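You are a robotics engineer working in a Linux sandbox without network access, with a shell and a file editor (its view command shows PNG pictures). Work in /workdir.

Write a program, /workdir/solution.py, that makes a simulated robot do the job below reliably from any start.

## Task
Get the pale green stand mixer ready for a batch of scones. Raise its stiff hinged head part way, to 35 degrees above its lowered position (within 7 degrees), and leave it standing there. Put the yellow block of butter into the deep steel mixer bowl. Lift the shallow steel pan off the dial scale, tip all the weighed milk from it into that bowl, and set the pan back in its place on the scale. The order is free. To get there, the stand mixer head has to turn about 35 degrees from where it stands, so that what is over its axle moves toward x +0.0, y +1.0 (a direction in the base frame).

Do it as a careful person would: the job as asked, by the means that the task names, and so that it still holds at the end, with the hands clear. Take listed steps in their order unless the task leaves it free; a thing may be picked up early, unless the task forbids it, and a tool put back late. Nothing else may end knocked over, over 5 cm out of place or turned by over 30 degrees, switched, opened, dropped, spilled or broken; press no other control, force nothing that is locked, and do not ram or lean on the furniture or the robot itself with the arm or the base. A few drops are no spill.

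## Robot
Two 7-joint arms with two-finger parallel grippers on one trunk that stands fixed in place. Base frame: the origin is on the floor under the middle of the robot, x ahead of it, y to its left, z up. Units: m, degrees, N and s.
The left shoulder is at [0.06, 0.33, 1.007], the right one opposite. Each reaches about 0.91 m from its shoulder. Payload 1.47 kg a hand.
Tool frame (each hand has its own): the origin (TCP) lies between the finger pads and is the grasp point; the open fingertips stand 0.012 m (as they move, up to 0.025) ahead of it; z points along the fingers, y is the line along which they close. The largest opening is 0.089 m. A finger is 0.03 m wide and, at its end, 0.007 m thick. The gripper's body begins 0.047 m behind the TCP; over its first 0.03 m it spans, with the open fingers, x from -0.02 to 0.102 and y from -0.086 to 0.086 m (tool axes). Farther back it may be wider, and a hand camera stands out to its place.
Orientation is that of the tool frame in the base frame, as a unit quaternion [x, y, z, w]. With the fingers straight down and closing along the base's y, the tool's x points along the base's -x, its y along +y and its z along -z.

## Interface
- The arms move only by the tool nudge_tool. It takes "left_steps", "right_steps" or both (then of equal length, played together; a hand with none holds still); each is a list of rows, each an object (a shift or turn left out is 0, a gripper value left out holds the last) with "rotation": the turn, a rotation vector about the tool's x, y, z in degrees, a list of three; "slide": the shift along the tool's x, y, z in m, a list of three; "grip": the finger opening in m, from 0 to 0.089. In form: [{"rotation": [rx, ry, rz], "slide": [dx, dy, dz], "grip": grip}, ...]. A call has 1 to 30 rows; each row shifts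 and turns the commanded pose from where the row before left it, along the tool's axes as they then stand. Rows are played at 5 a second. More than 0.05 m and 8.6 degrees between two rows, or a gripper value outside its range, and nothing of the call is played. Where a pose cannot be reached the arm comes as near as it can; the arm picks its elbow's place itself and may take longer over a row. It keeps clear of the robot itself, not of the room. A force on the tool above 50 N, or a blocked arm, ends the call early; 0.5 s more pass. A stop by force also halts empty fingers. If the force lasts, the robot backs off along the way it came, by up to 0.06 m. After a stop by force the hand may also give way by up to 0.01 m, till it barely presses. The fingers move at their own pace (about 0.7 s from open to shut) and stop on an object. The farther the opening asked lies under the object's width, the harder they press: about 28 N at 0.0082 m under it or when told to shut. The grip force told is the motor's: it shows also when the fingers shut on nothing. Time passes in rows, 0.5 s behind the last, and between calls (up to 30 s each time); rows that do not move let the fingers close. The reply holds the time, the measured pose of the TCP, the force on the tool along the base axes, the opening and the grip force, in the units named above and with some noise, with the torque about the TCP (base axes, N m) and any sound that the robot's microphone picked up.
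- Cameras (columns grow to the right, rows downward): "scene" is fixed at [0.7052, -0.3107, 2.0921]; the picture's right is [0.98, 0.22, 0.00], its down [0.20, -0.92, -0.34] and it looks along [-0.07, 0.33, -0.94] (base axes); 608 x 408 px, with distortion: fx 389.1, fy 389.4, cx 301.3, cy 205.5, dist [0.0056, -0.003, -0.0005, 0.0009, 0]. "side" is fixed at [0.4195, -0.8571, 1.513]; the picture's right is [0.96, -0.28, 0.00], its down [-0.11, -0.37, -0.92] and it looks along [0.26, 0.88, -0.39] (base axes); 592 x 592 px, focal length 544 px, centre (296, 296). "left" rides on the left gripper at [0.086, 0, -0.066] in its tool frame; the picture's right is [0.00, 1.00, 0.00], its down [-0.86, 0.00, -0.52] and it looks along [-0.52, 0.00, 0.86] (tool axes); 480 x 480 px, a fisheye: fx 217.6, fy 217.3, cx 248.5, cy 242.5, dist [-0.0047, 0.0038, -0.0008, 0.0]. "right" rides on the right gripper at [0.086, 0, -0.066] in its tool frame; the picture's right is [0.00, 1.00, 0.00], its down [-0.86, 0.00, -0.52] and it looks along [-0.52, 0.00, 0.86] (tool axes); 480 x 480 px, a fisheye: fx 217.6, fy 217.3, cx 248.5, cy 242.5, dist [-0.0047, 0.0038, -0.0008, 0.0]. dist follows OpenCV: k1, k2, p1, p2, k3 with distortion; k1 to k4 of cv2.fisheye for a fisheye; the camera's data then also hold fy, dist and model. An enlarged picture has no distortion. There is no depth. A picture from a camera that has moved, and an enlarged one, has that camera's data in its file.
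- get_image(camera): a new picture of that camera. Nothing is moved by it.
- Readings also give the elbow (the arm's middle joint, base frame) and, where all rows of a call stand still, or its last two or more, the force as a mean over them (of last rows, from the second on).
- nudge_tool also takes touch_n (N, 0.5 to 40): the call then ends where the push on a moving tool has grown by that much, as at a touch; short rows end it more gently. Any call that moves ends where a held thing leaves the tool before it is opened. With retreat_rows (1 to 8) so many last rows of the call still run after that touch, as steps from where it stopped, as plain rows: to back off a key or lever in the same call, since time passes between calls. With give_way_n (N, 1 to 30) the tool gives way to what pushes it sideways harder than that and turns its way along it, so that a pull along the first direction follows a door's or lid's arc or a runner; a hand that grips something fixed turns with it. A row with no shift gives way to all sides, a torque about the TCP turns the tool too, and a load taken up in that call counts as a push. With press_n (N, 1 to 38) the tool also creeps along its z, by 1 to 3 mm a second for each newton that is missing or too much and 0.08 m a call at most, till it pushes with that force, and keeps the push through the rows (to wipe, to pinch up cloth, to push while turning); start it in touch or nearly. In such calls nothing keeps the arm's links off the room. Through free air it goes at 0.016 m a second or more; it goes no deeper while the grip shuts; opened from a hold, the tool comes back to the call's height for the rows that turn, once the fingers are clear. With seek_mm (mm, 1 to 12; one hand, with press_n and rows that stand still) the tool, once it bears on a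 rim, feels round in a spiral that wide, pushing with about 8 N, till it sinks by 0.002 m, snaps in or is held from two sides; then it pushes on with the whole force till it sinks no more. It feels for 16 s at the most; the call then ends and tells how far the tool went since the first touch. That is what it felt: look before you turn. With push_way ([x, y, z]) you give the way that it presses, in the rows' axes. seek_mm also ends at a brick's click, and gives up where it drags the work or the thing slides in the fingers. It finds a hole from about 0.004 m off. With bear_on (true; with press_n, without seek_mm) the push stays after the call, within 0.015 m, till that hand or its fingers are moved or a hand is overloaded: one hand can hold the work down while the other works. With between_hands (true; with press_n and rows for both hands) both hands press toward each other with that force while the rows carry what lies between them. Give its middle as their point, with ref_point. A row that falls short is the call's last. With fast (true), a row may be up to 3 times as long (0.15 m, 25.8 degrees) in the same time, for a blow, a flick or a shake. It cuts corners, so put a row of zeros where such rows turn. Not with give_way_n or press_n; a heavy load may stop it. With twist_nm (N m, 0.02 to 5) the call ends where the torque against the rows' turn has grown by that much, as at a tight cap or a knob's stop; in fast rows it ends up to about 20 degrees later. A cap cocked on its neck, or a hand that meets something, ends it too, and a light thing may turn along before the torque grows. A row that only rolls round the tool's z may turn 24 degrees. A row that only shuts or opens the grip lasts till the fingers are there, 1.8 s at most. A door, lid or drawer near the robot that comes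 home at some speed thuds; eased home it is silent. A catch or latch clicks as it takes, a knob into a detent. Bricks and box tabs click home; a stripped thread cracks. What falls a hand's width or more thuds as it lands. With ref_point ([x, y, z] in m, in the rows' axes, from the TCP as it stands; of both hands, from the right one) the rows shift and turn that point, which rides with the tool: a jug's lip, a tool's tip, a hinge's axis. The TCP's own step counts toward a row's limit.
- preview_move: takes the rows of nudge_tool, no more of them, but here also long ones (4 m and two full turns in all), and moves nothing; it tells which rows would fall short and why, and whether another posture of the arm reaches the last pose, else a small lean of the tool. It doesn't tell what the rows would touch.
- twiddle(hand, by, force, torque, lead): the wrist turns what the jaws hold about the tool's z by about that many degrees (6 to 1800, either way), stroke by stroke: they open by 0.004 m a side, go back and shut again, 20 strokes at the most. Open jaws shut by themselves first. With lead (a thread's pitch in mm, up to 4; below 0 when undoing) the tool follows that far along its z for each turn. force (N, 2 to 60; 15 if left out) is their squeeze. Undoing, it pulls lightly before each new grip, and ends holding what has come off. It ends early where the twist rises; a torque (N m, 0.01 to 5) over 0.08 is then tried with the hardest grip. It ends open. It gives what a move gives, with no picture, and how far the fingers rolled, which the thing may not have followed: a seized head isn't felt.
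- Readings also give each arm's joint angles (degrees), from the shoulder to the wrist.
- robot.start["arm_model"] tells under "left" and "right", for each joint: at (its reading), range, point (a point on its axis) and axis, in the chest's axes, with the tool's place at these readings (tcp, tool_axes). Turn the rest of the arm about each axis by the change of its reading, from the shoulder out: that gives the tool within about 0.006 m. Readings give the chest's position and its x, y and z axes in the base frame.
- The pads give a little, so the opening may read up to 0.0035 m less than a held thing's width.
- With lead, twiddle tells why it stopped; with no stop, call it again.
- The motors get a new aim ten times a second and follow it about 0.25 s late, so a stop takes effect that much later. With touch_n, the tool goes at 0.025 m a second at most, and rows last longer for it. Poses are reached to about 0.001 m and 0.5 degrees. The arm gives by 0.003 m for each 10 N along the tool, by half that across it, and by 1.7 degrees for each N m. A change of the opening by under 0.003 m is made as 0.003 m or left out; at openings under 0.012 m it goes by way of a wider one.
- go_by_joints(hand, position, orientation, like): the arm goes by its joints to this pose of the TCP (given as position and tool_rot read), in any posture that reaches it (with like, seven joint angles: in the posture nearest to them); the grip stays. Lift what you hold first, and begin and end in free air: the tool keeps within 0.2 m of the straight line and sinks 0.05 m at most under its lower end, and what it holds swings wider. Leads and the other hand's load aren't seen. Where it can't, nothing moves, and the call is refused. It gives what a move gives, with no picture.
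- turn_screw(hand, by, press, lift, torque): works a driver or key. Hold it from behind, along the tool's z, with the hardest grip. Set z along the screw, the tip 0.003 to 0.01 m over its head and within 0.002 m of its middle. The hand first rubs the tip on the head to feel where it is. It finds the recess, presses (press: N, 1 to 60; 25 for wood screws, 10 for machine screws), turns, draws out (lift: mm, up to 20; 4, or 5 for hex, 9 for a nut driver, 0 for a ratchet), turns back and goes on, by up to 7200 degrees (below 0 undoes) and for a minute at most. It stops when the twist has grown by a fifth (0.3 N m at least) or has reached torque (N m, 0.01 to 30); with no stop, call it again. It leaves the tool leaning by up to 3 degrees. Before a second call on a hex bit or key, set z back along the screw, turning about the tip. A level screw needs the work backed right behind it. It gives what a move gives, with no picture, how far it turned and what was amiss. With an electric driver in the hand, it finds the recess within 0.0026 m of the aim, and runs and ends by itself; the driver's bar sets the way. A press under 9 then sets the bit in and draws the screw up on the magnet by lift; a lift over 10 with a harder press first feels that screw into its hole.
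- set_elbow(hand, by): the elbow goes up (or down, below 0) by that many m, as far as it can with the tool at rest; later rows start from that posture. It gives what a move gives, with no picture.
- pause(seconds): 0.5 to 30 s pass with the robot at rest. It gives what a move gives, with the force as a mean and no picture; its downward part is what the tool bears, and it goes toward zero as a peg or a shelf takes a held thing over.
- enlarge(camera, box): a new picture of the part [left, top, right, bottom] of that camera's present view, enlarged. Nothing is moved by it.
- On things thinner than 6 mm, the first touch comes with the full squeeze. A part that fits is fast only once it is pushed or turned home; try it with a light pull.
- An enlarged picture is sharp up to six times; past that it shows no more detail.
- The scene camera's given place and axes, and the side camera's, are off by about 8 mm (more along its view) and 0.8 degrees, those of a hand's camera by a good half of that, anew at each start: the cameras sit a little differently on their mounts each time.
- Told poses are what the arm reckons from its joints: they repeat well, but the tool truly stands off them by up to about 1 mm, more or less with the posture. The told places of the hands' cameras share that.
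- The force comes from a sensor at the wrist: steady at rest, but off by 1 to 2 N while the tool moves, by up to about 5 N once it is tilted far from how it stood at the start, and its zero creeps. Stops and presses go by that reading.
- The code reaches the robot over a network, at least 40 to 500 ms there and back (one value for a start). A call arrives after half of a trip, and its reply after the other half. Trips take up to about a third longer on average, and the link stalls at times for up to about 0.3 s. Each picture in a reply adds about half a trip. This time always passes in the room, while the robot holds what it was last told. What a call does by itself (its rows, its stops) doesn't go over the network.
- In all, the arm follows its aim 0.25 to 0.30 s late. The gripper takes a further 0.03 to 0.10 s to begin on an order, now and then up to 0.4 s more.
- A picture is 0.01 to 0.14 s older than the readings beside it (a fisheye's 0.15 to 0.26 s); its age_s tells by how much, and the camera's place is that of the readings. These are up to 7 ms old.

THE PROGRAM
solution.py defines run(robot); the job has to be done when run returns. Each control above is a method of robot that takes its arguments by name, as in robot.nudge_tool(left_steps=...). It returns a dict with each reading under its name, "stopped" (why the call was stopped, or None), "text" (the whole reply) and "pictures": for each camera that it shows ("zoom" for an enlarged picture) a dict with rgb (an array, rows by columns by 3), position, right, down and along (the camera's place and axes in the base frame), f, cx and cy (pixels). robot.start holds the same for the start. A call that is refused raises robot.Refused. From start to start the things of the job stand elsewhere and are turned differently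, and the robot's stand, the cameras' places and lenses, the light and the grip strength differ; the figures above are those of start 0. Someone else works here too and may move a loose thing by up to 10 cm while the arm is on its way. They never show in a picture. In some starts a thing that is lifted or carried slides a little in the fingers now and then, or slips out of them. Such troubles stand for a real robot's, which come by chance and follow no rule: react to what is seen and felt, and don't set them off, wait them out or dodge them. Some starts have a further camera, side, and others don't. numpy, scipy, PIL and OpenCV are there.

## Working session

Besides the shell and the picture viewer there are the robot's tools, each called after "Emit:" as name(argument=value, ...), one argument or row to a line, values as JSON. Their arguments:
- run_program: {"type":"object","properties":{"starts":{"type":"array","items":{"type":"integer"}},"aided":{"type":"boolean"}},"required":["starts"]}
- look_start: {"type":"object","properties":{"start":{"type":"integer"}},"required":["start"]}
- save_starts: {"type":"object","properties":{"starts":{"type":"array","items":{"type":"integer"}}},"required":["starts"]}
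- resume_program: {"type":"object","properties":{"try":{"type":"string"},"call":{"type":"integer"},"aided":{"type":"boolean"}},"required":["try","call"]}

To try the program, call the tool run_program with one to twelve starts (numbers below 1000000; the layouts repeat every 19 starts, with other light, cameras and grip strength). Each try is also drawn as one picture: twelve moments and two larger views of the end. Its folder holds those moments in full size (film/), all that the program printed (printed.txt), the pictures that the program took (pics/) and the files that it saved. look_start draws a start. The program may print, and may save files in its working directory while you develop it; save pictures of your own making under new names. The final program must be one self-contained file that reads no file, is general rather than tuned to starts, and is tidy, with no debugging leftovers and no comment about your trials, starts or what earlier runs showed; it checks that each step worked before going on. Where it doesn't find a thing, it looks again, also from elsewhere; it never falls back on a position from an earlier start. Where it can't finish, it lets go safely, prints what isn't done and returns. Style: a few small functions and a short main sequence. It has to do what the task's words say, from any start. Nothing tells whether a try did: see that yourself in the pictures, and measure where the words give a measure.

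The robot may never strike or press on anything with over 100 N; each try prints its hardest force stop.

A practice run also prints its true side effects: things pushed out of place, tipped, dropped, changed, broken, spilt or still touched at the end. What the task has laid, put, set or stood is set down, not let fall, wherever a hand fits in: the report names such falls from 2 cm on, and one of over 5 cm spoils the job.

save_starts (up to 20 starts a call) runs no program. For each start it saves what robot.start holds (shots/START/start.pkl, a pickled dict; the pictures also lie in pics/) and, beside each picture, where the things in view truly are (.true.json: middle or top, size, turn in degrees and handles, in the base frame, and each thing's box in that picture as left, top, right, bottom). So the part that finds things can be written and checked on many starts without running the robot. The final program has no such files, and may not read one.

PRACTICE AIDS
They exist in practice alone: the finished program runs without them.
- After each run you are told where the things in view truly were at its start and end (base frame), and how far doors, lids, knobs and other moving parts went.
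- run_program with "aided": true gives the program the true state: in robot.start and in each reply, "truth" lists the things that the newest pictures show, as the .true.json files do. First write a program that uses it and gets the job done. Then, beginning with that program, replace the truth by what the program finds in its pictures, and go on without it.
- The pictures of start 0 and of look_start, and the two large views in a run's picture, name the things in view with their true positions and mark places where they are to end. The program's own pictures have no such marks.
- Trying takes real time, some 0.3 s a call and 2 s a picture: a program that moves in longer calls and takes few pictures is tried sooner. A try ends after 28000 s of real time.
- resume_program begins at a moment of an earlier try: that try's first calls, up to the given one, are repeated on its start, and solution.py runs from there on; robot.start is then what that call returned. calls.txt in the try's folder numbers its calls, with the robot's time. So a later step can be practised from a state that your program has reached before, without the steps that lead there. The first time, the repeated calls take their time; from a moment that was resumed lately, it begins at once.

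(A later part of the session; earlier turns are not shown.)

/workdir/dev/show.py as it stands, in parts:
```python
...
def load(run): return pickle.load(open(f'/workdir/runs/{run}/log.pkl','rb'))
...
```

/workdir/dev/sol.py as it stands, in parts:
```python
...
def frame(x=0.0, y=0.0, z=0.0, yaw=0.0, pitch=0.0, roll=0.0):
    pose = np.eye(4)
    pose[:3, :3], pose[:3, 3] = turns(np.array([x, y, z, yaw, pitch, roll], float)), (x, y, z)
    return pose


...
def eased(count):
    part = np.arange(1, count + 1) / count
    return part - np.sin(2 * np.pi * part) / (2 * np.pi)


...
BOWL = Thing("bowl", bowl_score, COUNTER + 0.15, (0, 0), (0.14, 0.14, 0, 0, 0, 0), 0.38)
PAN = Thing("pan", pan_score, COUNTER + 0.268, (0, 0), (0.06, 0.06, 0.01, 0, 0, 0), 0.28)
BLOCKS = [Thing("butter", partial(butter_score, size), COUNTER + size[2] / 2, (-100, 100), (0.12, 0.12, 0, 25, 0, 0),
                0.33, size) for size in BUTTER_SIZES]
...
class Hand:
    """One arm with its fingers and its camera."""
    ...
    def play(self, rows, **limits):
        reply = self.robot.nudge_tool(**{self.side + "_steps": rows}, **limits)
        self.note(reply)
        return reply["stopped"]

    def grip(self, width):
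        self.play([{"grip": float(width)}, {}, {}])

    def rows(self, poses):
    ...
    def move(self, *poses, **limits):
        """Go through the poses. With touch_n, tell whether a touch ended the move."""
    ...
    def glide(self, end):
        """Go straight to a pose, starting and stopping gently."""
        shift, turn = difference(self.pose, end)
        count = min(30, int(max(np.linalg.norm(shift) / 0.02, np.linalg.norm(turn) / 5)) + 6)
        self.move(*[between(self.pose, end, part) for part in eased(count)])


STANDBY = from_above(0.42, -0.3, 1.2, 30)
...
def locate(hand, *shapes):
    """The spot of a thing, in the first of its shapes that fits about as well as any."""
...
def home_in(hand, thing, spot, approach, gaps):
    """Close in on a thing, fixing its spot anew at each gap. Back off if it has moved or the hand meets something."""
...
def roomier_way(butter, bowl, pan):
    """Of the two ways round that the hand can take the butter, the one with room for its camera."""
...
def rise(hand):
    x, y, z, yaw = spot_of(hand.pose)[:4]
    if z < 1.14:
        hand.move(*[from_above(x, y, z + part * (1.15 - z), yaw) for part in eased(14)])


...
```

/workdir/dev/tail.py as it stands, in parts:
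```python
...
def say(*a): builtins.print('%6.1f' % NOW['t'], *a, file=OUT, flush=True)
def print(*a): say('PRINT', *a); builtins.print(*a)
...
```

```bash
cd /workdir; for s in 15 127; do grep -v "^ *File\|^ *[~^]" runs/045_start$s/out.txt | tail -14 | head -8 | cut -c1-230; done; grep -E "pinch_softly|rise<lift|find<lift" runs/026_start76/out.txt | cut -c1-200; python3 - <<'P'
import glob,json
for s in range(19):
    for f in glob.glob(f'/workdir/shots/{s}/**/*scene*.true.json',recursive=True)[:1]:
        T=json.load(open(f)); T=T if isinstance(T,list) else T.get('things',T)
        for t in T:
            if t['name']=='butter':
                import numpy as np
                x,y=t['centre'][:2]; b=np.degrees(np.arctan2(y+.33,x-.06)); print(s,x,y,t['yaw'],'dist %.3f'%np.hypot(x-.06,y+.33),'rel yaw %.0f'%((t['yaw']-b+90)%180-90))
P
```

```text
 137.3   ** butter in hand [0.015 0.001 0.019] -> [0.016 0.001 0.015] yaw -131.0 tilt 0 tcp [ 0.51  -0.33   0.933]
 137.3     1  at [0.5101, -0.3303, 0.9326] F [1.6, 1.3, 4.6] w 0.0514 5.9 q [19, -2, -19, 125, 0, 56, -49]   
 139.4     3 0.089 at [0.5096, -0.3305, 0.9325] F [0.3, -0.1, 0.8] w 0.0889 0.1 q [19, -2, -19, 125, 0, 56, -49]   
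 140.7     2  at [0.5078, -0.3298, 0.9273] F [-0.1, -0.1, 0.8] w 0.0889 0.0 q [19, -6, -16, 132, -10, 48, -40]   
 142.2     3 0.075 at [0.5078, -0.3299, 0.9274] F [0.1, 0.1, 0.8] w 0.0749 0.1 q [19, -6, -16, 132, -11, 48, -39]   
 144.3     5 0.05 at [0.5082, -0.3298, 0.9286] F [-0.6, -0.2, 3.2] w 0.0528 13.3 q [19, -6, -16, 132, -11, 48, -39]   
 145.3     1  at [0.508, -0.3305, 0.9464] F [0.1, -0.1, -1.4] w 0.0504 5.6 q [19, -7, -16, 130, -11, 51, -40] stopped in row 1 (right hand): the held thing left the tool; the commanded pose is now the measured one  
 145.3 TROUBLE  stopped in row 1 (right hand): the held thing left the tool; the commanded pose is now the measured one
 134.4   ** butter in hand [0.011 0.001 0.019] -> [ 0.011 -0.     0.015] yaw -150.0 tilt 0 tcp [ 0.446 -0.296  0.933]
 134.4     1  at [0.4456, -0.2958, 0.9328] F [-0.3, 0.9, 4.9] w 0.0512 7.0 q [21, -14, -16, 137, -4, 56, -22]   
 136.5     3 0.089 at [0.4452, -0.2959, 0.9324] F [-0.2, 0.6, 0.1] w 0.0888 0.0 q [21, -14, -16, 137, -4, 56, -22]   
 137.6     2  at [0.4435, -0.2959, 0.9281] F [-0.2, 0.4, 0.3] w 0.0888 0.1 q [20, -16, -11, 141, -14, 53, -12]   
 139.0     3 0.075 at [0.4436, -0.2959, 0.9283] F [-0.3, 0.4, 0.4] w 0.0747 0.0 q [20, -16, -11, 141, -14, 53, -12]   
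 141.1     5 0.05 at [0.4437, -0.2963, 0.9295] F [0.0, 1.9, 2.7] w 0.0532 15.5 q [20, -16, -11, 141, -14, 53, -12]   
 142.1     1  at [0.4438, -0.297, 0.9467] F [-0.3, 0.0, -2.2] w 0.0512 6.6 q [20, -17, -10, 139, -14, 57, -13] stopped in row 1 (right hand): the held thing left the tool; the commanded pose is now the measured one  
 142.1 TROUBLE  stopped in row 1 (right hand): the held thing left the tool; the commanded pose is now the measured one
 110.8    pinch_softly<take_butter<put_butter 3 0.0634 at [0.8154, -0.3214, 0.938] F [-0.7, -0.2, 0.1] w 0.0628 0.1 q [10, 51, -18, 54, 16, 60, -38]   
 112.0    pinch_softly<take_butter<put_butter 3 0.060300000000000006 at [0.8152, -0.3211, 0.9381] F [-1.1, 0.5, 0.5] w 0.06 0.2 q [10, 51, -18, 54, 16, 60, -38]   
 113.2    pinch_softly<take_butter<put_butter 3 0.0572 at [0.8152, -0.3212, 0.9382] F [-0.7, -0.1, 0.5] w 0.0576 1.0 q [10, 51, -18, 54, 16, 60, -38]   
 114.7    pinch_softly<take_butter<put_butter 3 0.0541 at [0.8152, -0.3212, 0.9386] F [-1.2, -0.2, 1.1] w 0.0555 4.7 q [10, 51, -18, 54, 16, 60, -38]   
 116.1    pinch_softly<take_butter<put_butter 3 0.051000000000000004 at [0.8157, -0.3214, 0.939] F [0.5, -0.3, 2.5] w 0.054 11.8 q [10, 51, -18, 53, 16, 60, -38]   
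0 0.726 -0.314 32.0 dist 0.666 rel yaw 31
1 0.717 -0.385 -159.0 dist 0.659 rel yaw 26
2 0.596 -0.333 -16.0 dist 0.536 rel yaw -16
3 0.639 -0.271 -6.0 dist 0.582 rel yaw -12
4 0.722 -0.304 39.0 dist 0.663 rel yaw 37
5 0.492 -0.323 10.0 dist 0.432 rel yaw 9
6 0.661 -0.29 147.0 dist 0.602 rel yaw -37
7 0.445 -0.27 70.0 dist 0.390 rel yaw 61
8 0.718 -0.283 -101.0 dist 0.660 rel yaw 75
9 0.571 -0.317 83.0 dist 0.511 rel yaw 82
10 0.58 -0.283 -138.0 dist 0.522 rel yaw 37
11 0.356 -0.104 -78.0 dist 0.372 rel yaw 65
12 0.559 -0.328 72.0 dist 0.499 rel yaw 72
13 0.454 -0.29 -150.0 dist 0.396 rel yaw 24
14 0.456 -0.321 -115.0 dist 0.396 rel yaw 64
15 0.516 -0.324 -132.0 dist 0.456 rel yaw 47
16 0.467 -0.291 -34.0 dist 0.409 rel yaw -39
17 0.496 -0.195 -161.0 dist 0.456 rel yaw 2
18 0.519 -0.215 149.0 dist 0.473 rel yaw -45
```

```bash
cd /workdir; cat > dev/x18.py <<'P'


def run(robot):
    hand = Hand(robot, "right")
    block = BLOCKS[0]
    for _ in range(3):
        try:
            bowl, pan, butter = locate(hand, BOWL), locate(hand, PAN), locate(hand, block)
            butter[3] = roomier_way(butter, bowl, pan)
            hand.glide(STANDBY)
            butter = home_in(hand, block, butter, over_butter, (0.19, 0.04, 0))
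            break
        except Trouble:
            rise(hand); hand.glide(STANDBY)
    base = hand.pose
    depth = 4 if base[1, 3] < -.3 else 5
    def state(st): return ' %.1f,%.1f%s' % (hand.width * 1e3, hand.squeeze, 'S' * bool(st))
    def pinch(depth, start=8):
        hand.grip(.055 + start / 1000)
        return state(hand.play([{'grip': .055 - depth / 1000}] + [{}] * 4))
    def go(*poses): return hand.play(hand.rows(poses))
    def probe():
        hand.grip(.07); go(base)
        return ''.join(pinch(5.5) for _ in range(2))
    say('EXP probe', probe())
    for roll in (3, 6, 9, 12, 15, 20):
        o = ''
        for sign in (1, -1, 1, -1):
            hand.grip(.089); go(frame(z=.035 * np.sin(np.radians(roll))) @ base @ frame(roll=sign * roll))
            o += ' |' + pinch(depth, 34)
            top = hand.pose
            o += ' up' + state(go(*[frame(z=.02 * p) @ top for p in eased(6)]))
            go(frame(z=.025) @ base); o += state(go(frame(z=.02) @ base)); hand.move(base, touch_n=3)
        say('EXP depth', depth, 'roll', roll, o, '| probe', probe())
    hand.grip(0.07)
P
cat dev/sol.py dev/x18.py dev/tail.py > solution.py
```

```text
(no output)
```

Emit:
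run_program(
  starts=[127,132,9,15],
  aided=true,
)

```text
start 127: the program ran to its end; ended at 373 s after 252 calls; force stops 0; side effects: butter broken; picture: runs/046_start127/film.png
truly, at the start (base frame, m): stand mixer head middle [0.544, 0.33, 1.186], turned to -0.0 degrees (shut 0.0, open 50.0); butter middle [0.454, -0.29, 0.918], turned -150.0 degrees; mixer bowl middle [0.553, -0.081, 0.975], turned -102.0 degrees; scale pan middle [0.872, -0.038, 1.147], turned -180.0 degrees; stand mixer speed dial middle [0.617, 0.405, 1.189], turned to 0.0 degrees (shut 0.0, open 120.0); stand mixer beater middle [0.545, 0.25, 1.032], turned to 0.0 degrees (shut 0.0, open 180.0); stand mixer middle [0.545, 0.32, 1.013], turned 0.0 degrees
truly, at the end (base frame, m): stand mixer head middle [0.544, 0.33, 1.186], turned to -0.0 degrees (shut 0.0, open 50.0); butter middle [0.449, -0.294, 0.916], turned -150.0 degrees; mixer bowl middle [0.553, -0.081, 0.975], turned -102.0 degrees; scale pan middle [0.872, -0.038, 1.147], turned -180.0 degrees; stand mixer speed dial middle [0.617, 0.405, 1.189], turned to 0.0 degrees (shut 0.0, open 120.0); stand mixer beater middle [0.545, 0.25, 1.032], turned to 0.0 degrees (shut 0.0, open 180.0); stand mixer middle [0.545, 0.32, 1.013], turned 0.0 degrees
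truly, parts that move: stand mixer head turns from 0 (shut) to 50 (open) degrees: -0 at the start, -0 to -0 on the way, -0 at the end; stand mixer speed dial turns from 0 (shut) to 120 (open) degrees: 0 at the start, 0 to 0 on the way, 0 at the end; stand mixer beater turns from 0 (shut) to 180 (open) degrees: 0 at the start, 0 to 0 on the way, 0 at the end

start 132: the program ran to its end; ended at 359 s after 249 calls; force stops 0; side effects: butter broken; picture: runs/046_start132/film.png
truly, at the start (base frame, m): stand mixer head middle [0.544, 0.33, 1.186], turned to -0.0 degrees (shut 0.0, open 50.0); butter middle [0.519, -0.215, 0.918], turned 149.0 degrees; mixer bowl middle [0.501, -0.005, 0.975], turned 85.0 degrees; scale pan middle [0.872, -0.038, 1.147], turned -180.0 degrees; stand mixer speed dial middle [0.617, 0.405, 1.189], turned to 0.0 degrees (shut 0.0, open 120.0); stand mixer beater middle [0.545, 0.25, 1.032], turned to 0.0 degrees (shut 0.0, open 180.0); stand mixer middle [0.545, 0.32, 1.013], turned 0.0 degrees
truly, at the end (base frame, m): stand mixer head middle [0.544, 0.33, 1.186], turned to -0.0 degrees (shut 0.0, open 50.0); butter middle [0.511, -0.212, 0.916], turned 148.0 degrees; mixer bowl middle [0.501, -0.005, 0.975], turned 85.0 degrees; scale pan middle [0.872, -0.038, 1.147], turned -180.0 degrees; stand mixer speed dial middle [0.617, 0.405, 1.189], turned to 0.0 degrees (shut 0.0, open 120.0); stand mixer beater middle [0.545, 0.25, 1.032], turned to 0.0 degrees (shut 0.0, open 180.0); stand mixer middle [0.545, 0.32, 1.013], turned 0.0 degrees; dial scale middle [0.851, -0.017, 0.998], turned -135.0 degrees
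truly, parts that move: stand mixer head turns from 0 (shut) to 50 (open) degrees: -0 at the start, -0 to -0 on the way, -0 at the end; stand mixer speed dial turns from 0 (shut) to 120 (open) degrees: 0 at the start, 0 to 0 on the way, 0 at the end; stand mixer beater turns from 0 (shut) to 180 (open) degrees: 0 at the start, 0 to 0 on the way, 0 at the end

start 9: the program ran to its end; ended at 356 s after 252 calls; force stops 0; side effects: none; picture: runs/046_start9/film.png
truly, at the start (base frame, m): stand mixer head middle [0.544, 0.33, 1.186], turned to -0.0 degrees (shut 0.0, open 50.0); butter middle [0.571, -0.317, 0.918], turned 83.0 degrees; mixer bowl middle [0.539, -0.064, 0.975], turned -46.0 degrees; scale pan middle [0.872, -0.038, 1.147], turned -180.0 degrees; stand mixer speed dial middle [0.617, 0.405, 1.189], turned to 0.0 degrees (shut 0.0, open 120.0); stand mixer beater middle [0.545, 0.25, 1.032], turned to 0.0 degrees (shut 0.0, open 180.0); stand mixer middle [0.545, 0.32, 1.013], turned 0.0 degrees
truly, at the end (base frame, m): stand mixer head middle [0.544, 0.33, 1.186], turned to -0.0 degrees (shut 0.0, open 50.0); butter middle [0.571, -0.321, 0.918], turned 83.0 degrees; mixer bowl middle [0.539, -0.064, 0.975], turned -46.0 degrees; scale pan middle [0.872, -0.038, 1.147], turned -180.0 degrees; stand mixer speed dial middle [0.617, 0.405, 1.189], turned to 0.0 degrees (shut 0.0, open 120.0); stand mixer beater middle [0.545, 0.25, 1.032], turned to 0.0 degrees (shut 0.0, open 180.0); stand mixer middle [0.545, 0.32, 1.013], turned 0.0 degrees; dial scale middle [0.851, -0.017, 0.998], turned -135.0 degrees
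truly, parts that move: stand mixer head turns from 0 (shut) to 50 (open) degrees: -0 at the start, -0 to -0 on the way, -0 at the end; stand mixer speed dial turns from 0 (shut) to 120 (open) degrees: 0 at the start, 0 to 0 on the way, 0 at the end; stand mixer beater turns from 0 (shut) to 180 (open) degrees: 0 at the start, 0 to 0 on the way, 0 at the end; dial scale cradle slides from -2 (shut) to 16 (open) mm: 0.4 at the start, 0.4 to 0.4 on the way, 0.4 at the end

start 15: the program ran to its end; ended at 413 s after 268 calls; force stops 0; side effects: butter broken; picture: runs/046_start15/film.png
truly, at the start (base frame, m): stand mixer head middle [0.544, 0.28, 1.186], turned to -0.0 degrees (shut 0.0, open 50.0); butter middle [0.516, -0.324, 0.918], turned -132.0 degrees; mixer bowl middle [0.537, -0.08, 0.975], turned -41.0 degrees; scale pan middle [0.872, -0.088, 1.147], turned -180.0 degrees; stand mixer speed dial middle [0.617, 0.355, 1.189], turned to 0.0 degrees (shut 0.0, open 120.0); stand mixer beater middle [0.545, 0.2, 1.032], turned to 0.0 degrees (shut 0.0, open 180.0); stand mixer middle [0.545, 0.27, 1.013], turned 0.0 degrees
truly, at the end (base frame, m): stand mixer head middle [0.544, 0.28, 1.186], turned to -0.0 degrees (shut 0.0, open 50.0); butter middle [0.606, -0.358, 0.917], turned -114.0 degrees; mixer bowl middle [0.537, -0.08, 0.975], turned -41.0 degrees; scale pan middle [0.872, -0.088, 1.147], turned -180.0 degrees; stand mixer speed dial middle [0.617, 0.355, 1.189], turned to 0.0 degrees (shut 0.0, open 120.0); stand mixer beater middle [0.545, 0.2, 1.032], turned to 0.0 degrees (shut 0.0, open 180.0); stand mixer middle [0.545, 0.27, 1.013], turned 0.0 degrees; dial scale middle [0.851, -0.067, 0.998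], turned -135.0 degrees; dial scale needle middle [0.791, -0.008, 1.007], turned to 9.0 degrees (shut -60.0, open 380.0); dial scale cradle middle [0.872, -0.088, 1.12], slid to 0.0004 (shut -0.002, open 0.016)
truly, parts that move: stand mixer head turns from 0 (shut) to 50 (open) degrees: -0 at the start, -0 to -0 on the way, -0 at the end; stand mixer speed dial turns from 0 (shut) to 120 (open) degrees: 0 at the start, 0 to 0 on the way, 0 at the end; stand mixer beater turns from 0 (shut) to 180 (open) degrees: 0 at the start, 0 to 0 on the way, 0 at the end; dial scale cradle slides from -2 (shut) to 16 (open) mm: 0.4 at the start, 0.4 to 0.4 on the way, 0.4 at the end; dial scale needle turns from -60 (shut) to 380 (open) degrees: 9 at the start, 9 to 9 on the way, 9 at the end
```

```bash
cd /workdir; for d in runs/046*; do echo $d; grep -h EXP $d/out.txt | cut -c12-; done
```

```text
runs/046_start127
probe  51.6,9.7 51.2,9.4
depth 5 roll 3  | 52.4,9.3 up 51.6,7.9 51.6,7.8 | 52.4,10.2 up 51.6,8.3 51.6,8.6 | 52.4,10.0 up 51.6,8.0 51.6,7.7 | 52.4,9.3 up 51.6,7.6 51.6,8.0 | probe  51.2,10.0 51.6,9.3
depth 5 roll 6  | 53.2,14.7 up 52.0,7.2 52.0,6.8 | 53.2,13.2 up 51.6,8.2 51.6,8.9 | 53.2,13.3 up 51.6,8.3 51.6,8.6 | 52.8,10.2 up 51.2,6.9 51.2,6.8 | probe  51.2,7.5 51.2,6.8
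depth 5 roll 9  | 52.8,12.1 up 51.6,9.0 51.2,7.8 | 52.8,13.8 up 51.6,7.3 51.2,6.7 | 53.2,11.7 up 51.6,8.7 51.2,7.9 | 53.2,12.3 up 51.6,8.3 51.6,8.2 | probe  50.8,7.3 51.2,7.3
depth 5 roll 12  | 53.2,13.5 up 52.4,12.2 52.0,11.2 | 52.8,14.3 up 51.6,6.6 50.8,4.5 | 52.8,12.6 up 51.6,5.5 50.8,3.9 | 53.2,12.8 up 52.0,9.3 51.6,8.8 | probe  50.8,4.8 50.4,3.2S
depth 5 roll 15  | 52.4,11.9 up 51.2,6.8 51.2,3.8 | 52.8,12.4 up 51.6,8.5 50.4,2.4 | 52.8,10.0 up 51.6,7.1 50.8,5.2 | 52.0,9.6 up 50.4,4.9S 49.7,2.4 | probe  51.6,0.0S 50.1,1.3
depth 5 roll 20  | 52.0,10.2 up 50.1,2.7S 50.1,1.8 | 52.4,9.8 up 50.1,7.3 49.7,1.7 | 52.0,7.4 up 49.7,1.8S 51.2,5.4 | 51.6,5.2 up 50.8,2.7 50.4,1.6 | probe  50.1,0.5 49.7,1.8
runs/046_start132
probe  51.6,9.8 51.6,8.8
depth 5 roll 3  | 52.3,9.8 up 51.6,9.0 51.6,8.8 | 52.1,10.9 up 52.1,7.5 52.1,6.7 | 52.3,10.3 up 51.6,7.9 51.6,8.2 | 52.3,10.3 up 51.6,7.9 51.6,8.6 | probe  51.6,8.2 51.6,8.0
depth 5 roll 6  | 52.8,11.4 up 51.1,6.8 51.1,5.9 | 52.8,12.0 up 51.6,5.1 51.6,4.7 | 52.3,11.5 up 51.1,6.6 51.1,6.4 | 52.3,12.5 up 51.6,5.2 51.6,5.5 | probe  51.1,7.2 51.1,7.6
depth 5 roll 9  | 53.3,11.5 up 52.1,9.0 51.6,8.1 | 52.8,13.8 up 52.1,10.5 51.6,8.3 | 53.3,13.0 up 51.6,5.8 51.6,5.2 | 52.8,11.2 up 51.1,5.2S 51.1,5.5 | probe  51.1,6.2 51.1,5.8
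depth 5 roll 12  | 52.8,13.4 up 52.1,10.5 51.6,8.3 | 53.3,11.6 up 52.1,8.3 50.4,2.0 | 52.1,7.3 up 47.5,0.0S 51.6,4.7 | 51.6,6.9 up 49.9,0.0S 51.6,3.3 | probe  49.7,0.9 49.7,0.7
depth 5 roll 15  | 51.6,4.7 up 49.7,0.0S 50.9,2.7 | 51.1,6.7 up 48.7,6.4S 48.7,5.7 | 51.1,3.8S up 49.7,0.0S 50.9,2.5 | 52.3,0.0S up 49.9,0.0 51.1,3.7 | probe  49.7,0.4 49.7,0.1
depth 5 roll 20  | 50.9,3.2 up 49.7,0.0S 50.9,2.5 | 50.9,3.9 up 48.7,0.0S 49.9,2.8 | 50.4,4.0 up 48.7,0.0S 49.7,2.5 | 51.1,4.4 up 49.7,0.1S 50.9,2.9 | probe  49.2,0.6 49.2,0.1
runs/046_start15
probe  51.4,8.2 51.4,9.9
depth 4 roll 3  | 52.8,7.0 up 52.5,5.8 52.5,5.7 | 52.8,7.6 up 52.5,5.3 52.5,5.4 | 52.5,8.3 up 52.5,5.0 52.5,5.4 | 52.8,7.0 up 52.5,5.5 52.5,5.6 | probe  51.1,9.3 51.4,9.6
depth 4 roll 6  | 53.6,9.1 up 52.5,5.9 52.2,5.6 | 53.2,10.7 up 52.2,6.4S 52.2,6.2 | 53.2,8.8 up 52.2,6.4 52.2,6.4 | 53.6,10.0 up 52.5,5.2 52.5,4.8 | probe  51.4,7.9 51.1,9.0
depth 4 roll 9  | 53.6,11.6 up 53.2,10.7 52.8,7.7 | 53.6,11.8 up 53.6,11.5 52.8,9.8 | 53.6,12.0 up 53.2,8.3 52.8,7.5 | 53.6,11.8 up 53.2,11.3 52.8,8.4 | probe  51.1,9.7 51.4,8.1
depth 4 roll 12  | 53.9,12.5 up 53.9,12.0 53.9,12.1 | 53.9,12.6 up 53.9,12.3 53.6,11.0 | 53.9,12.1 up 53.6,12.0 53.6,11.5 | 53.9,12.5 up 53.9,11.3 53.2,10.2 | probe  51.4,7.9 51.1,7.4
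depth 4 roll 15  | 53.9,12.2 up 53.9,11.2 53.6,11.1 | 53.9,11.7 up 53.6,11.1 53.2,9.6 | 52.8,6.9 up 51.1,2.2S 50.8,2.1 | 52.8,7.5 up 50.8,2.6S 50.8,1.6 | probe  49.7,4.4 49.7,0.4S
depth 4 roll 20  | 52.5,4.4 up 51.1,1.7S 51.4,3.8 | 52.2,4.0 up 50.4,0.0S 51.1,1.6 | 52.5,3.6 up 50.8,0.1S 51.4,2.2 | 51.4,3.2S up 50.4,0.0 51.1,1.5 | probe  50.0,0.4 49.3,0.4
runs/046_start9
probe  51.7,9.3 51.3,9.7
depth 4 roll 3  | 52.8,7.9 up 52.1,6.2 52.1,5.5 | 52.8,7.7 up 52.1,5.5 52.1,5.5 | 52.8,7.9 up 52.1,5.7 52.1,5.7 | 52.8,8.3 up 52.1,6.3 52.1,6.0 | probe  51.3,9.6 51.7,9.7
depth 4 roll 6  | 53.6,10.8 up 52.1,5.7 52.1,5.7 | 53.2,11.4 up 52.4,4.4 52.4,5.3 | 53.6,10.3 up 52.1,6.2 52.1,5.7 | 53.6,10.0 up 52.1,6.3 52.1,6.5 | probe  51.7,10.4 51.7,9.5
depth 4 roll 9  | 54.0,13.8 up 52.4,5.4 52.4,5.4 | 54.0,11.9 up 52.8,8.2 52.4,7.9 | 54.0,13.2 up 52.8,9.1 52.4,8.7 | 54.0,12.8 up 52.4,7.6 52.1,6.4 | probe  51.3,9.7 51.3,9.5
depth 4 roll 12  | 54.3,14.0 up 53.6,13.1 53.2,11.7 | 54.0,14.1 up 52.1,5.9 52.1,4.9 | 54.3,14.5 up 54.0,13.2 53.6,12.4 | 54.0,14.1 up 53.6,12.6 53.2,11.7 | probe  51.7,7.0 51.3,7.6
depth 4 roll 15  | 54.3,13.5 up 53.6,12.3 53.2,11.1 | 54.0,14.1 up 54.0,13.9 53.6,10.6 | 54.0,12.5 up 54.0,12.0 53.2,10.6 | 54.0,11.7 up 53.6,9.9 52.8,8.7 | probe  51.3,5.8 50.9,6.5
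depth 4 roll 20  | 54.3,15.1 up 54.3,15.1 54.3,14.3 | 54.3,14.8 up 54.3,15.0 54.0,13.8 | 54.3,15.4 up 54.3,15.3 54.3,14.5 | 54.3,15.0 up 54.3,14.7 54.0,14.5 | probe  51.3,6.8 50.9,6.7
```

```bash
cd /workdir && wc dev/sol.py && cat dev/sol.py | sed -n 1,420p
```

```text
  663  3475 27629 dev/sol.py
"""Ready a stand mixer: raise its head, put the butter into the bowl, pour the milk in after it.

The overhead camera finds each thing roughly; a hand's camera then fixes it from close by.
A spot is (x, y, z, yaw, pitch, roll) in m and degrees; a pose is a 4 x 4 matrix.
"""
from collections import namedtuple
from functools import partial

import cv2
import numpy as np
from scipy.spatial.transform import Rotation

UP = np.array([0.0, 0.0, 1.0])
SHOULDER = np.array([0.06, -0.33, 1.007])
LENS_PLACE = np.array([0.086, 0.0, -0.066])
LENS_AXES = np.array([[0, 1, 0], [-0.8561, 0, -0.5168], [-0.5168, 0, 0.8561]]).T

COUNTER = 0.9
BUTTER_SIZES = (0.1, 0.055, 0.036), (0.1, 0.036, 0.055), (0.055, 0.036, 0.1)  # flat, on its side, on its end
BOWL_RADIUS, PAN_RADIUS = 0.099, 0.1375
HINGE = np.array([0.301, 0.0, -0.055])  # from the handle of the lowered head
HEAD_ANGLE = 35

# Lab colours with their tolerances.
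YELLOW = (75, 1, 45), (35, 10, 14)
PALE_GREEN = (75, -9, 17), (28, 6, 14)
GREY = (40, 0, 8), (30, 10, 16)
WHITE = (86, -1, 14), (25, 10, 18)


class Trouble(Exception):
    """A step did not work out."""


# ---------------------------------------------------------------- geometry

def turns(spots):
    return Rotation.from_euler("ZYX", spots[..., 3:], degrees=True).as_matrix()


def frame(x=0.0, y=0.0, z=0.0, yaw=0.0, pitch=0.0, roll=0.0):
    pose = np.eye(4)
    pose[:3, :3], pose[:3, 3] = turns(np.array([x, y, z, yaw, pitch, roll], float)), (x, y, z)
    return pose


def spot_of(pose):
    return np.r_[pose[:3, 3], Rotation.from_matrix(pose[:3, :3]).as_euler("ZYX", degrees=True)]


def difference(start, end):
    """The shift and the turn (a rotation vector in degrees) from one pose to another, in the first one's axes."""
    step = np.linalg.inv(start) @ end
    return step[:3, 3], Rotation.from_matrix(step[:3, :3]).as_rotvec(degrees=True)


def between(start, end, part):
    shift, turn = difference(start, end)
    step = frame(*part * shift)
    step[:3, :3] = Rotation.from_rotvec(part * turn, degrees=True).as_matrix()
    return start @ step


def eased(count):
    part = np.arange(1, count + 1) / count
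    return part - np.sin(2 * np.pi * part) / (2 * np.pi)


def bearing(spot):
    """The direction from the right shoulder to a spot, in degrees."""
    return np.degrees(np.arctan2(spot[1] - SHOULDER[1], spot[0] - SHOULDER[0]))


def from_above(x, y, z, yaw):
    """The right hand pointing down, leaning outward only as far as its reach demands."""
    out = bearing((x, y))
    for lean in range(45):
        pose = frame(x, y, z, out, -lean) @ frame(yaw=yaw - out, roll=180)
        wrist = (np.linalg.inv(pose) @ [*SHOULDER, 1])[:3] + 0.247 * UP
        if np.hypot(wrist[2], np.hypot(*wrist[:2]) - 0.076) < 0.625:
            break
    return pose


def placed(points, spots):
    """A thing's points as they lie with the thing at each of the spots."""
    moved = points.reshape(-1, 3) @ turns(spots).transpose(0, 2, 1) + spots[:, None, :3]
    return moved.reshape(len(spots), *points.shape)


def strokes(ends, count=7):
    ends = np.array(ends, float)
    return np.linspace(ends[:, 0], ends[:, 1], count, axis=1)


def ring(radius, z=0.0, count=49):
    angle = np.linspace(0, 2 * np.pi, count)
    return np.stack([radius * np.cos(angle), radius * np.sin(angle), np.full(count, z)], 1)[None]


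def unit(vectors):
    return vectors / np.linalg.norm(vectors, axis=-1, keepdims=True)


# ---------------------------------------------------------------- seeing

class View:
    """A picture that tells its colours and edges at points of the room."""

    def __init__(self, picture, lens_error=(0, 0, 0), origin=np.eye(4)):
        self.lens = picture
        self.axes = origin[:3, :3].T @ np.array([picture[axis] for axis in ("right", "down", "along")]).T
        self.eye = origin[:3, :3].T @ (picture["position"] - origin[:3, 3]) + self.axes @ lens_error
        lab = cv2.cvtColor(np.float32(picture["rgb"]) / 255, cv2.COLOR_RGB2LAB)
        self.lab = cv2.GaussianBlur(lab, (0, 0), 0.8)
        dx, dy = (cv2.Sobel(self.lab, -1, *order, scale=1 / 8) for order in ((1, 0), (0, 1)))
        xx, yy, xy = (dx * dx).sum(2), (dy * dy).sum(2), (dx * dy).sum(2)
        edges = np.dstack([yy - xx, -2 * xy]) / (xx + yy + 4)[..., None]  # cos and sin of twice their direction
        self.edges = (cv2.GaussianBlur(edges, (0, 0), 0.8) + cv2.GaussianBlur(edges, (0, 0), 3)) / 2

    def pixels(self, points):
        x, y, z = np.moveaxis((points - self.eye) @ self.axes, -1, 0)
        lens, off_axis = self.lens, np.hypot(x, y) + 1e-9
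        ray = np.arctan2(off_axis, z)
        if lens.get("model") != "fisheye":
            ray = np.tan(np.minimum(ray, 1.1))
        k1, k2 = lens.get("dist", (0, 0))[:2]
        scale = lens["f"] * ray * (1 + k1 * ray ** 2 + k2 * ray ** 4) / off_axis
        return np.float32(np.stack([lens["cx"] - 0.5 + scale * x, lens["cy"] - 0.5 + scale * y], -1))

    def colours(self, points):
        return cv2.remap(self.lab, self.pixels(points.reshape(len(points), -1, 3)), None, cv2.INTER_LINEAR)

    def likeness(self, points, colour):
        """For each trial, how much its points show the colour: 0 to 1."""
        return np.exp(-(((self.colours(points) - np.float32(colour[0])) / np.float32(colour[1])) ** 2).sum(-1)).mean(1)

    def outline(self, lines):
        """For each trial, how well edges run along its lines: 0 to 1."""
        uv = self.pixels(lines)
        step = np.diff(uv, axis=2).reshape(len(uv), -1, 2)
        middle = (uv[:, :, 1:] + uv[:, :, :-1]).reshape(step.shape) / 2
        seen = cv2.remap(self.edges, middle, None, cv2.INTER_LINEAR)
        twice = 2 * np.arctan2(step[..., 1], step[..., 0])
        return (seen[..., 0] * np.cos(twice) + seen[..., 1] * np.sin(twice)).mean(1)


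def search(score, centre, reach, count=20000):
    """The best-scoring numbers within reach of the centre, and their score."""
    random, reach = np.random.default_rng(0), np.array(reach, float)
    trials = centre + reach * random.uniform(-1, 1, (count, len(reach)))
    step = 1.5 * reach / count ** (1 / np.count_nonzero(reach))
    for _ in range(12):
        scores = score(trials)
        best = trials[np.argsort(-scores)[:20]]
        trials = np.r_[best, np.repeat(best, 20, 0) + step * random.normal(size=(400, len(reach)))]
        trials, step = np.clip(trials, centre - reach, centre + reach), 0.72 * step
    return best[0], scores.max()


def fingers_score(view, errors, width):
    """How well the hand's own fingertips match if its camera is off its mount by these errors."""
    tip = np.sqrt(0.055 ** 2 - (width / 2 - 0.009) ** 2) - 0.030
    corners = np.array([[15, 7, -14], [15, 7, 0], [15, 0.8, 0], [-15, 0.8, 0], [-15, 0.8, -34]]) / 1000
    finger = strokes(np.stack([corners[:-1], corners[1:]], 1), 8) + [0, width / 2, tip]
    seen = (np.r_[finger, finger * [1, -1, 1]] - LENS_PLACE) @ LENS_AXES
    return view.outline(view.eye + (seen - errors[:, None, None]) @ view.axes.T)


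def head_score(view, spots):
    """The lowered head from above: a pale green top with dark vents at its rear. Its origin is the handle."""
    vents = placed(strokes([[(x, -0.035, 0.06), (x, 0.035, 0.06)] for x in (0.24, 0.265, 0.29)]), spots)
    sides = placed(strokes([[(0.1, y, 0.058), (0.32, y, 0.058)] for y in (-0.058, 0.058)]), spots)
    top = placed(strokes([[(0.05, y, 0.06), (0.325, y, 0.06)] for y in (-0.048, 0.048)]), spots)
    ends = placed(strokes([[(x, -0.03, 0.06), (x, 0.03, 0.06)] for x in (0.05, 0.12, 0.21, 0.325)], 3), spots)
    green = (view.likeness(top, PALE_GREEN) + view.likeness(ends, PALE_GREEN) - view.likeness(vents, PALE_GREEN)) / 2
    return (view.outline(vents) + view.outline(sides)) / 4 + green / 2


def handle_score(view, spots):
    """A bar on two legs, darker than what lies on both sides of it."""
    bar = [[(0, 0, 0), (0, y, 0)] for y in (-0.03, 0.03)] + [[(0.006, y, 0), (0.026, y, 0)] for y in (-0.035, 0.035)]
    middle = placed(strokes(bar), spots)
    across = unit(np.cross(np.gradient(middle, axis=2), middle - view.eye))
    edges = np.concatenate([middle + 0.0052 * across, middle - 0.0052 * across], 1)
    ends = placed(strokes([[(x, y, -0.002), (x, y, 0.002)] for x, y in ((0.002, -0.039), (0.027, 0.039))], 3), spots)
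    left, dark, right = (view.colours(middle + gap * across)[..., 0] for gap in (-0.011, 0, 0.011))
    contrast = np.clip(1 - (dark + 1) / (np.minimum(left, right) + 1), 0, 0.5).mean(1)
    return 0.3 * view.outline(edges) + 0.2 * view.outline(ends) + contrast


def butter_score(size, view, spots):
    """A yellow block. A side that faces the camera is outlined at its foot, the others at their top."""
    half = np.array(size) / 2 - 0.0015
    corners = np.array([[1, 1, 0], [-1, 1, 0], [-1, -1, 0], [1, -1, 0], [1, 1, 0]]) * half
    sides = placed(strokes(np.stack([corners[:-1], corners[1:]], 1), 11)[:, 1:-1], spots)
    outward = unit(sides[:, :, 4:5] - spots[:, None, None, :3])
    facing = np.sign((outward * (view.eye - sides[:, :, 4:5])).sum(-1, keepdims=True))
    edges = sides - facing * half[2] * UP
    inside, outside = (view.likeness(edges[:, :, ::2] + gap * outward, YELLOW) for gap in (-0.008, 0.008))
    return (view.outline(edges) + inside - outside) / 2


def bowl_score(view, spots):
    """A rim round a grey wall."""
    wall = placed(ring(0.085, -0.01, 13), spots)
    grey = view.likeness(wall, GREY) - view.likeness(wall, WHITE)
    return 0.75 * view.outline(placed(ring(BOWL_RADIUS), spots)) + grey / 4


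def pan_score(view, spots):
    """A rim round a light floor."""
    floor = placed(ring(0.06, -0.03, 13), spots)
    return 0.75 * view.outline(placed(ring(PAN_RADIUS), spots)) + view.likeness(floor, WHITE) / 4


# Of each thing: its height, its least and greatest yaw, how far from a guess to seek it, and the score that it needs.
Thing = namedtuple("Thing", "name score height yaws reach least size", defaults=[None])
HEAD = Thing("mixer head", head_score, COUNTER + 0.287, (45, 135), None, 0.55)
HANDLE = Thing("handle", handle_score, HEAD.height, HEAD.yaws, (0.06, 0.06, 0.005, 0, 0, 0), 0.53)
BOWL = Thing("bowl", bowl_score, COUNTER + 0.15, (0, 0), (0.14, 0.14, 0, 0, 0, 0), 0.38)
PAN = Thing("pan", pan_score, COUNTER + 0.268, (0, 0), (0.06, 0.06, 0.01, 0, 0, 0), 0.28)
BLOCKS = [Thing("butter", partial(butter_score, size), COUNTER + size[2] / 2, (-100, 100), (0.12, 0.12, 0, 25, 0, 0),
                0.33, size) for size in BUTTER_SIZES]


def find(view, thing, guess, reach=None):
    """The spot of a thing near a guess, or None."""
    spot, score = search(partial(thing.score, view), guess, reach or thing.reach)
    return spot if score > thing.least else None


def agree(seen, spot):
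    return seen is not None and np.linalg.norm(seen[:3] - spot[:3]) < 0.015 and abs(seen[3] - spot[3]) < 6


# ---------------------------------------------------------------- moving

class Hand:
    """One arm with its fingers and its camera."""

    def __init__(self, robot, side):
        self.robot, self.side, self.finger_views = robot, side, []
        self.note(robot.start)
        self.home = self.pose
        self.calibrate(robot.start["pictures"][side])

    def note(self, reply):
        self.pose = frame(*reply[self.side + "_position"])
        self.pose[:3, :3] = Rotation.from_quat(reply[self.side + "_tool_rot"]).as_matrix()
        self.width, self.squeeze = reply[self.side + "_width"], reply[self.side + "_gripper_force"]
        self.load = -reply[self.side + "_contact_force"][2]

    @property
    def holding(self):
        return self.squeeze > 1.2 and self.width > 0.003

    def calibrate(self, picture):
        """Work out how far the camera sits off its mount from where it shows the fingers."""
        def score(errors):
            return sum(fingers_score(view, errors, width) for view, width in self.finger_views)

        self.finger_views.append((View(picture), self.width))
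        self.lens_error, _ = search(score, 0, (0.018, 0.018, 0.03), 8000)

    def rest(self, seconds=0.5):
        self.note(self.robot.pause(seconds=seconds))

    def look(self, origin=np.eye(4)):
        self.rest()
        picture = self.robot.get_image(camera=self.side)["pictures"][self.side]
        if len(self.finger_views) < 3 and self.squeeze < 1:
            self.calibrate(picture)
        return View(picture, self.lens_error, origin)

    def play(self, rows, **limits):
        reply = self.robot.nudge_tool(**{self.side + "_steps": rows}, **limits)
        self.note(reply)
        return reply["stopped"]

    def grip(self, width):
        self.play([{"grip": float(width)}, {}, {}])

    def rows(self, poses):
        way = [self.pose]
        for end in poses:
            shift, turn = difference(way[-1], end)
            count = int(max(np.linalg.norm(shift) / 0.045, np.linalg.norm(turn) / 8.4)) + 1
            way += [between(way[-1], end, (row + 1) / count) for row in range(count)]
        steps = [difference(start, end) for start, end in zip(way, way[1:])]
        return [{"slide": shift.tolist(), "rotation": turn.tolist()} for shift, turn in steps]

    def move(self, *poses, **limits):
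        """Go through the poses. With touch_n, tell whether a touch ended the move."""
        rows = self.rows(poses)
        for first in range(0, len(rows), 30):
            stopped = self.play(rows[first:first + 30], **limits)
            if stopped and not limits:
                raise Trouble(stopped)
            if stopped:
                return True
        shift, turn = difference(self.pose, poses[-1])
        if np.linalg.norm(shift) > 0.01 or np.linalg.norm(turn) > 4:
            raise Trouble(f"the {self.side} arm cannot reach that far")
        return False

    def glide(self, end):
        """Go straight to a pose, starting and stopping gently."""
        shift, turn = difference(self.pose, end)
        count = min(30, int(max(np.linalg.norm(shift) / 0.02, np.linalg.norm(turn) / 5)) + 6)
        self.move(*[between(self.pose, end, part) for part in eased(count)])


STANDBY = from_above(0.42, -0.3, 1.2, 30)
LOOKOUTS = {
    "left": (frame(0.47, 0.33, 1.45, pitch=135), frame(0.45, 0.2, 1.47, pitch=130)),
    "right": (from_above(0.33, -0.4, 1.25, 90), from_above(0.5, -0.15, 1.25, 30), STANDBY),
}


def views(hand):
    """The overhead view; then more, with the hand out of its way and looking too."""
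    yield View(hand.robot.get_image(camera="scene")["pictures"]["scene"])
    for lookout in LOOKOUTS[hand.side]:
        hand.glide(lookout)
        yield View(hand.robot.get_image(camera="scene")["pictures"]["scene"])
        yield hand.look()


def scan(view, thing):
    """The likeliest spot of a thing all over the counter, and its score."""
    middle = np.array([0.65, 0, thing.height, np.mean(thing.yaws), 0, 0])
    return search(partial(thing.score, view), middle, (0.4, 0.6, 0, np.ptp(thing.yaws) / 2, 0, 0), 32000)


def locate(hand, *shapes):
    """The spot of a thing, in the first of its shapes that fits about as well as any."""
    for view in views(hand):
        fits = [scan(view, shape) for shape in shapes]
        least = max(0.45, shapes[0].least, *(score - 0.15 for _, score in fits))
        for spot, score in fits:
            if score > least:
                return spot
    raise Trouble(f"the {shapes[0].name} is nowhere to be seen")


def home_in(hand, thing, spot, approach, gaps):
    """Close in on a thing, fixing its spot anew at each gap. Back off if it has moved or the hand meets something."""
    for _ in range(3):
        hand.glide(approach(spot, gaps[0]))
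        guess, spot = spot, find(hand.look(), thing, spot)
        if spot is None:
            raise Trouble(f"the {thing.name} is not where it was")
        if agree(spot, guess):
            break
    for gap in gaps[1:]:
        seen = None if hand.move(approach(spot, gap), touch_n=5) else find(hand.look(), thing, spot)
        if not agree(seen, spot):
            hand.glide(approach(spot, gaps[0]))
            raise Trouble(f"the {thing.name} has moved, or something is in the way")
        spot = seen
    return spot


# ---------------------------------------------------------------- the mixer head

HANDLE_GRIP = frame(-0.009, 0.013, 0, -145, 0, -90)
HANDLE_CLEAR = frame(0.045, 0, -0.065)


def swung(handle, angle):
    """The handle's pose with the head raised by an angle."""
    return frame(*handle) @ frame(*HINGE, pitch=angle) @ frame(*-HINGE)


def before_handle(handle, gap):
    return frame(z=gap / 2) @ frame(*handle) @ HANDLE_GRIP @ frame(z=-gap)


def swing_head(hand, handle, angle):
    """Take the handle loosely between the fingers and swing it from its angle to the wanted one."""
    sweep = HEAD_ANGLE - angle + np.sign(HEAD_ANGLE - angle)  # one degree takes up the play
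    hand.glide(swung(handle, angle) @ HANDLE_GRIP @ frame(z=-0.06))
    try:
        if hand.move(swung(handle, angle) @ HANDLE_GRIP, touch_n=8):
            raise Trouble("the fingers do not get round the handle")
        hand.grip(0.02)
        hand.move(*[swung(handle, angle + part * sweep) @ HANDLE_GRIP for part in eased(24)])
    finally:
        hand.grip(0.05)
        hand.glide(hand.pose @ frame(z=-0.06))


def head_angle(hand, handle):
    """The angle at which the hand's camera shows the handle; 0 if it is out of sight, below the hand."""
    angles = np.arange(-2, 52, 0.25)
    scores = handle_score(hand.look(), np.array([spot_of(swung(handle, angle)) for angle in angles]))
    return angles[scores.argmax()] if scores.max() > 0.45 else 0.0


def raise_head(hand):
    try:
        handle, angle = locate(hand, HEAD), 0.0
    finally:
        hand.glide(hand.home)
    hand.grip(0.05)
    hand.glide(before_handle(handle, 0.13) @ HANDLE_CLEAR)
    try:
        handle = home_in(hand, HANDLE, handle, before_handle, (0.13,))
        for _ in range(3):
            swing_head(hand, handle, angle)
            angle = head_angle(hand, handle)
            if abs(angle - HEAD_ANGLE) < 3:
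                return
        raise Trouble(f"the head stands at {angle:.0f} degrees")
    finally:
        hand.glide(hand.pose @ frame(z=-0.075) @ HANDLE_CLEAR)
        hand.glide(hand.home)
```

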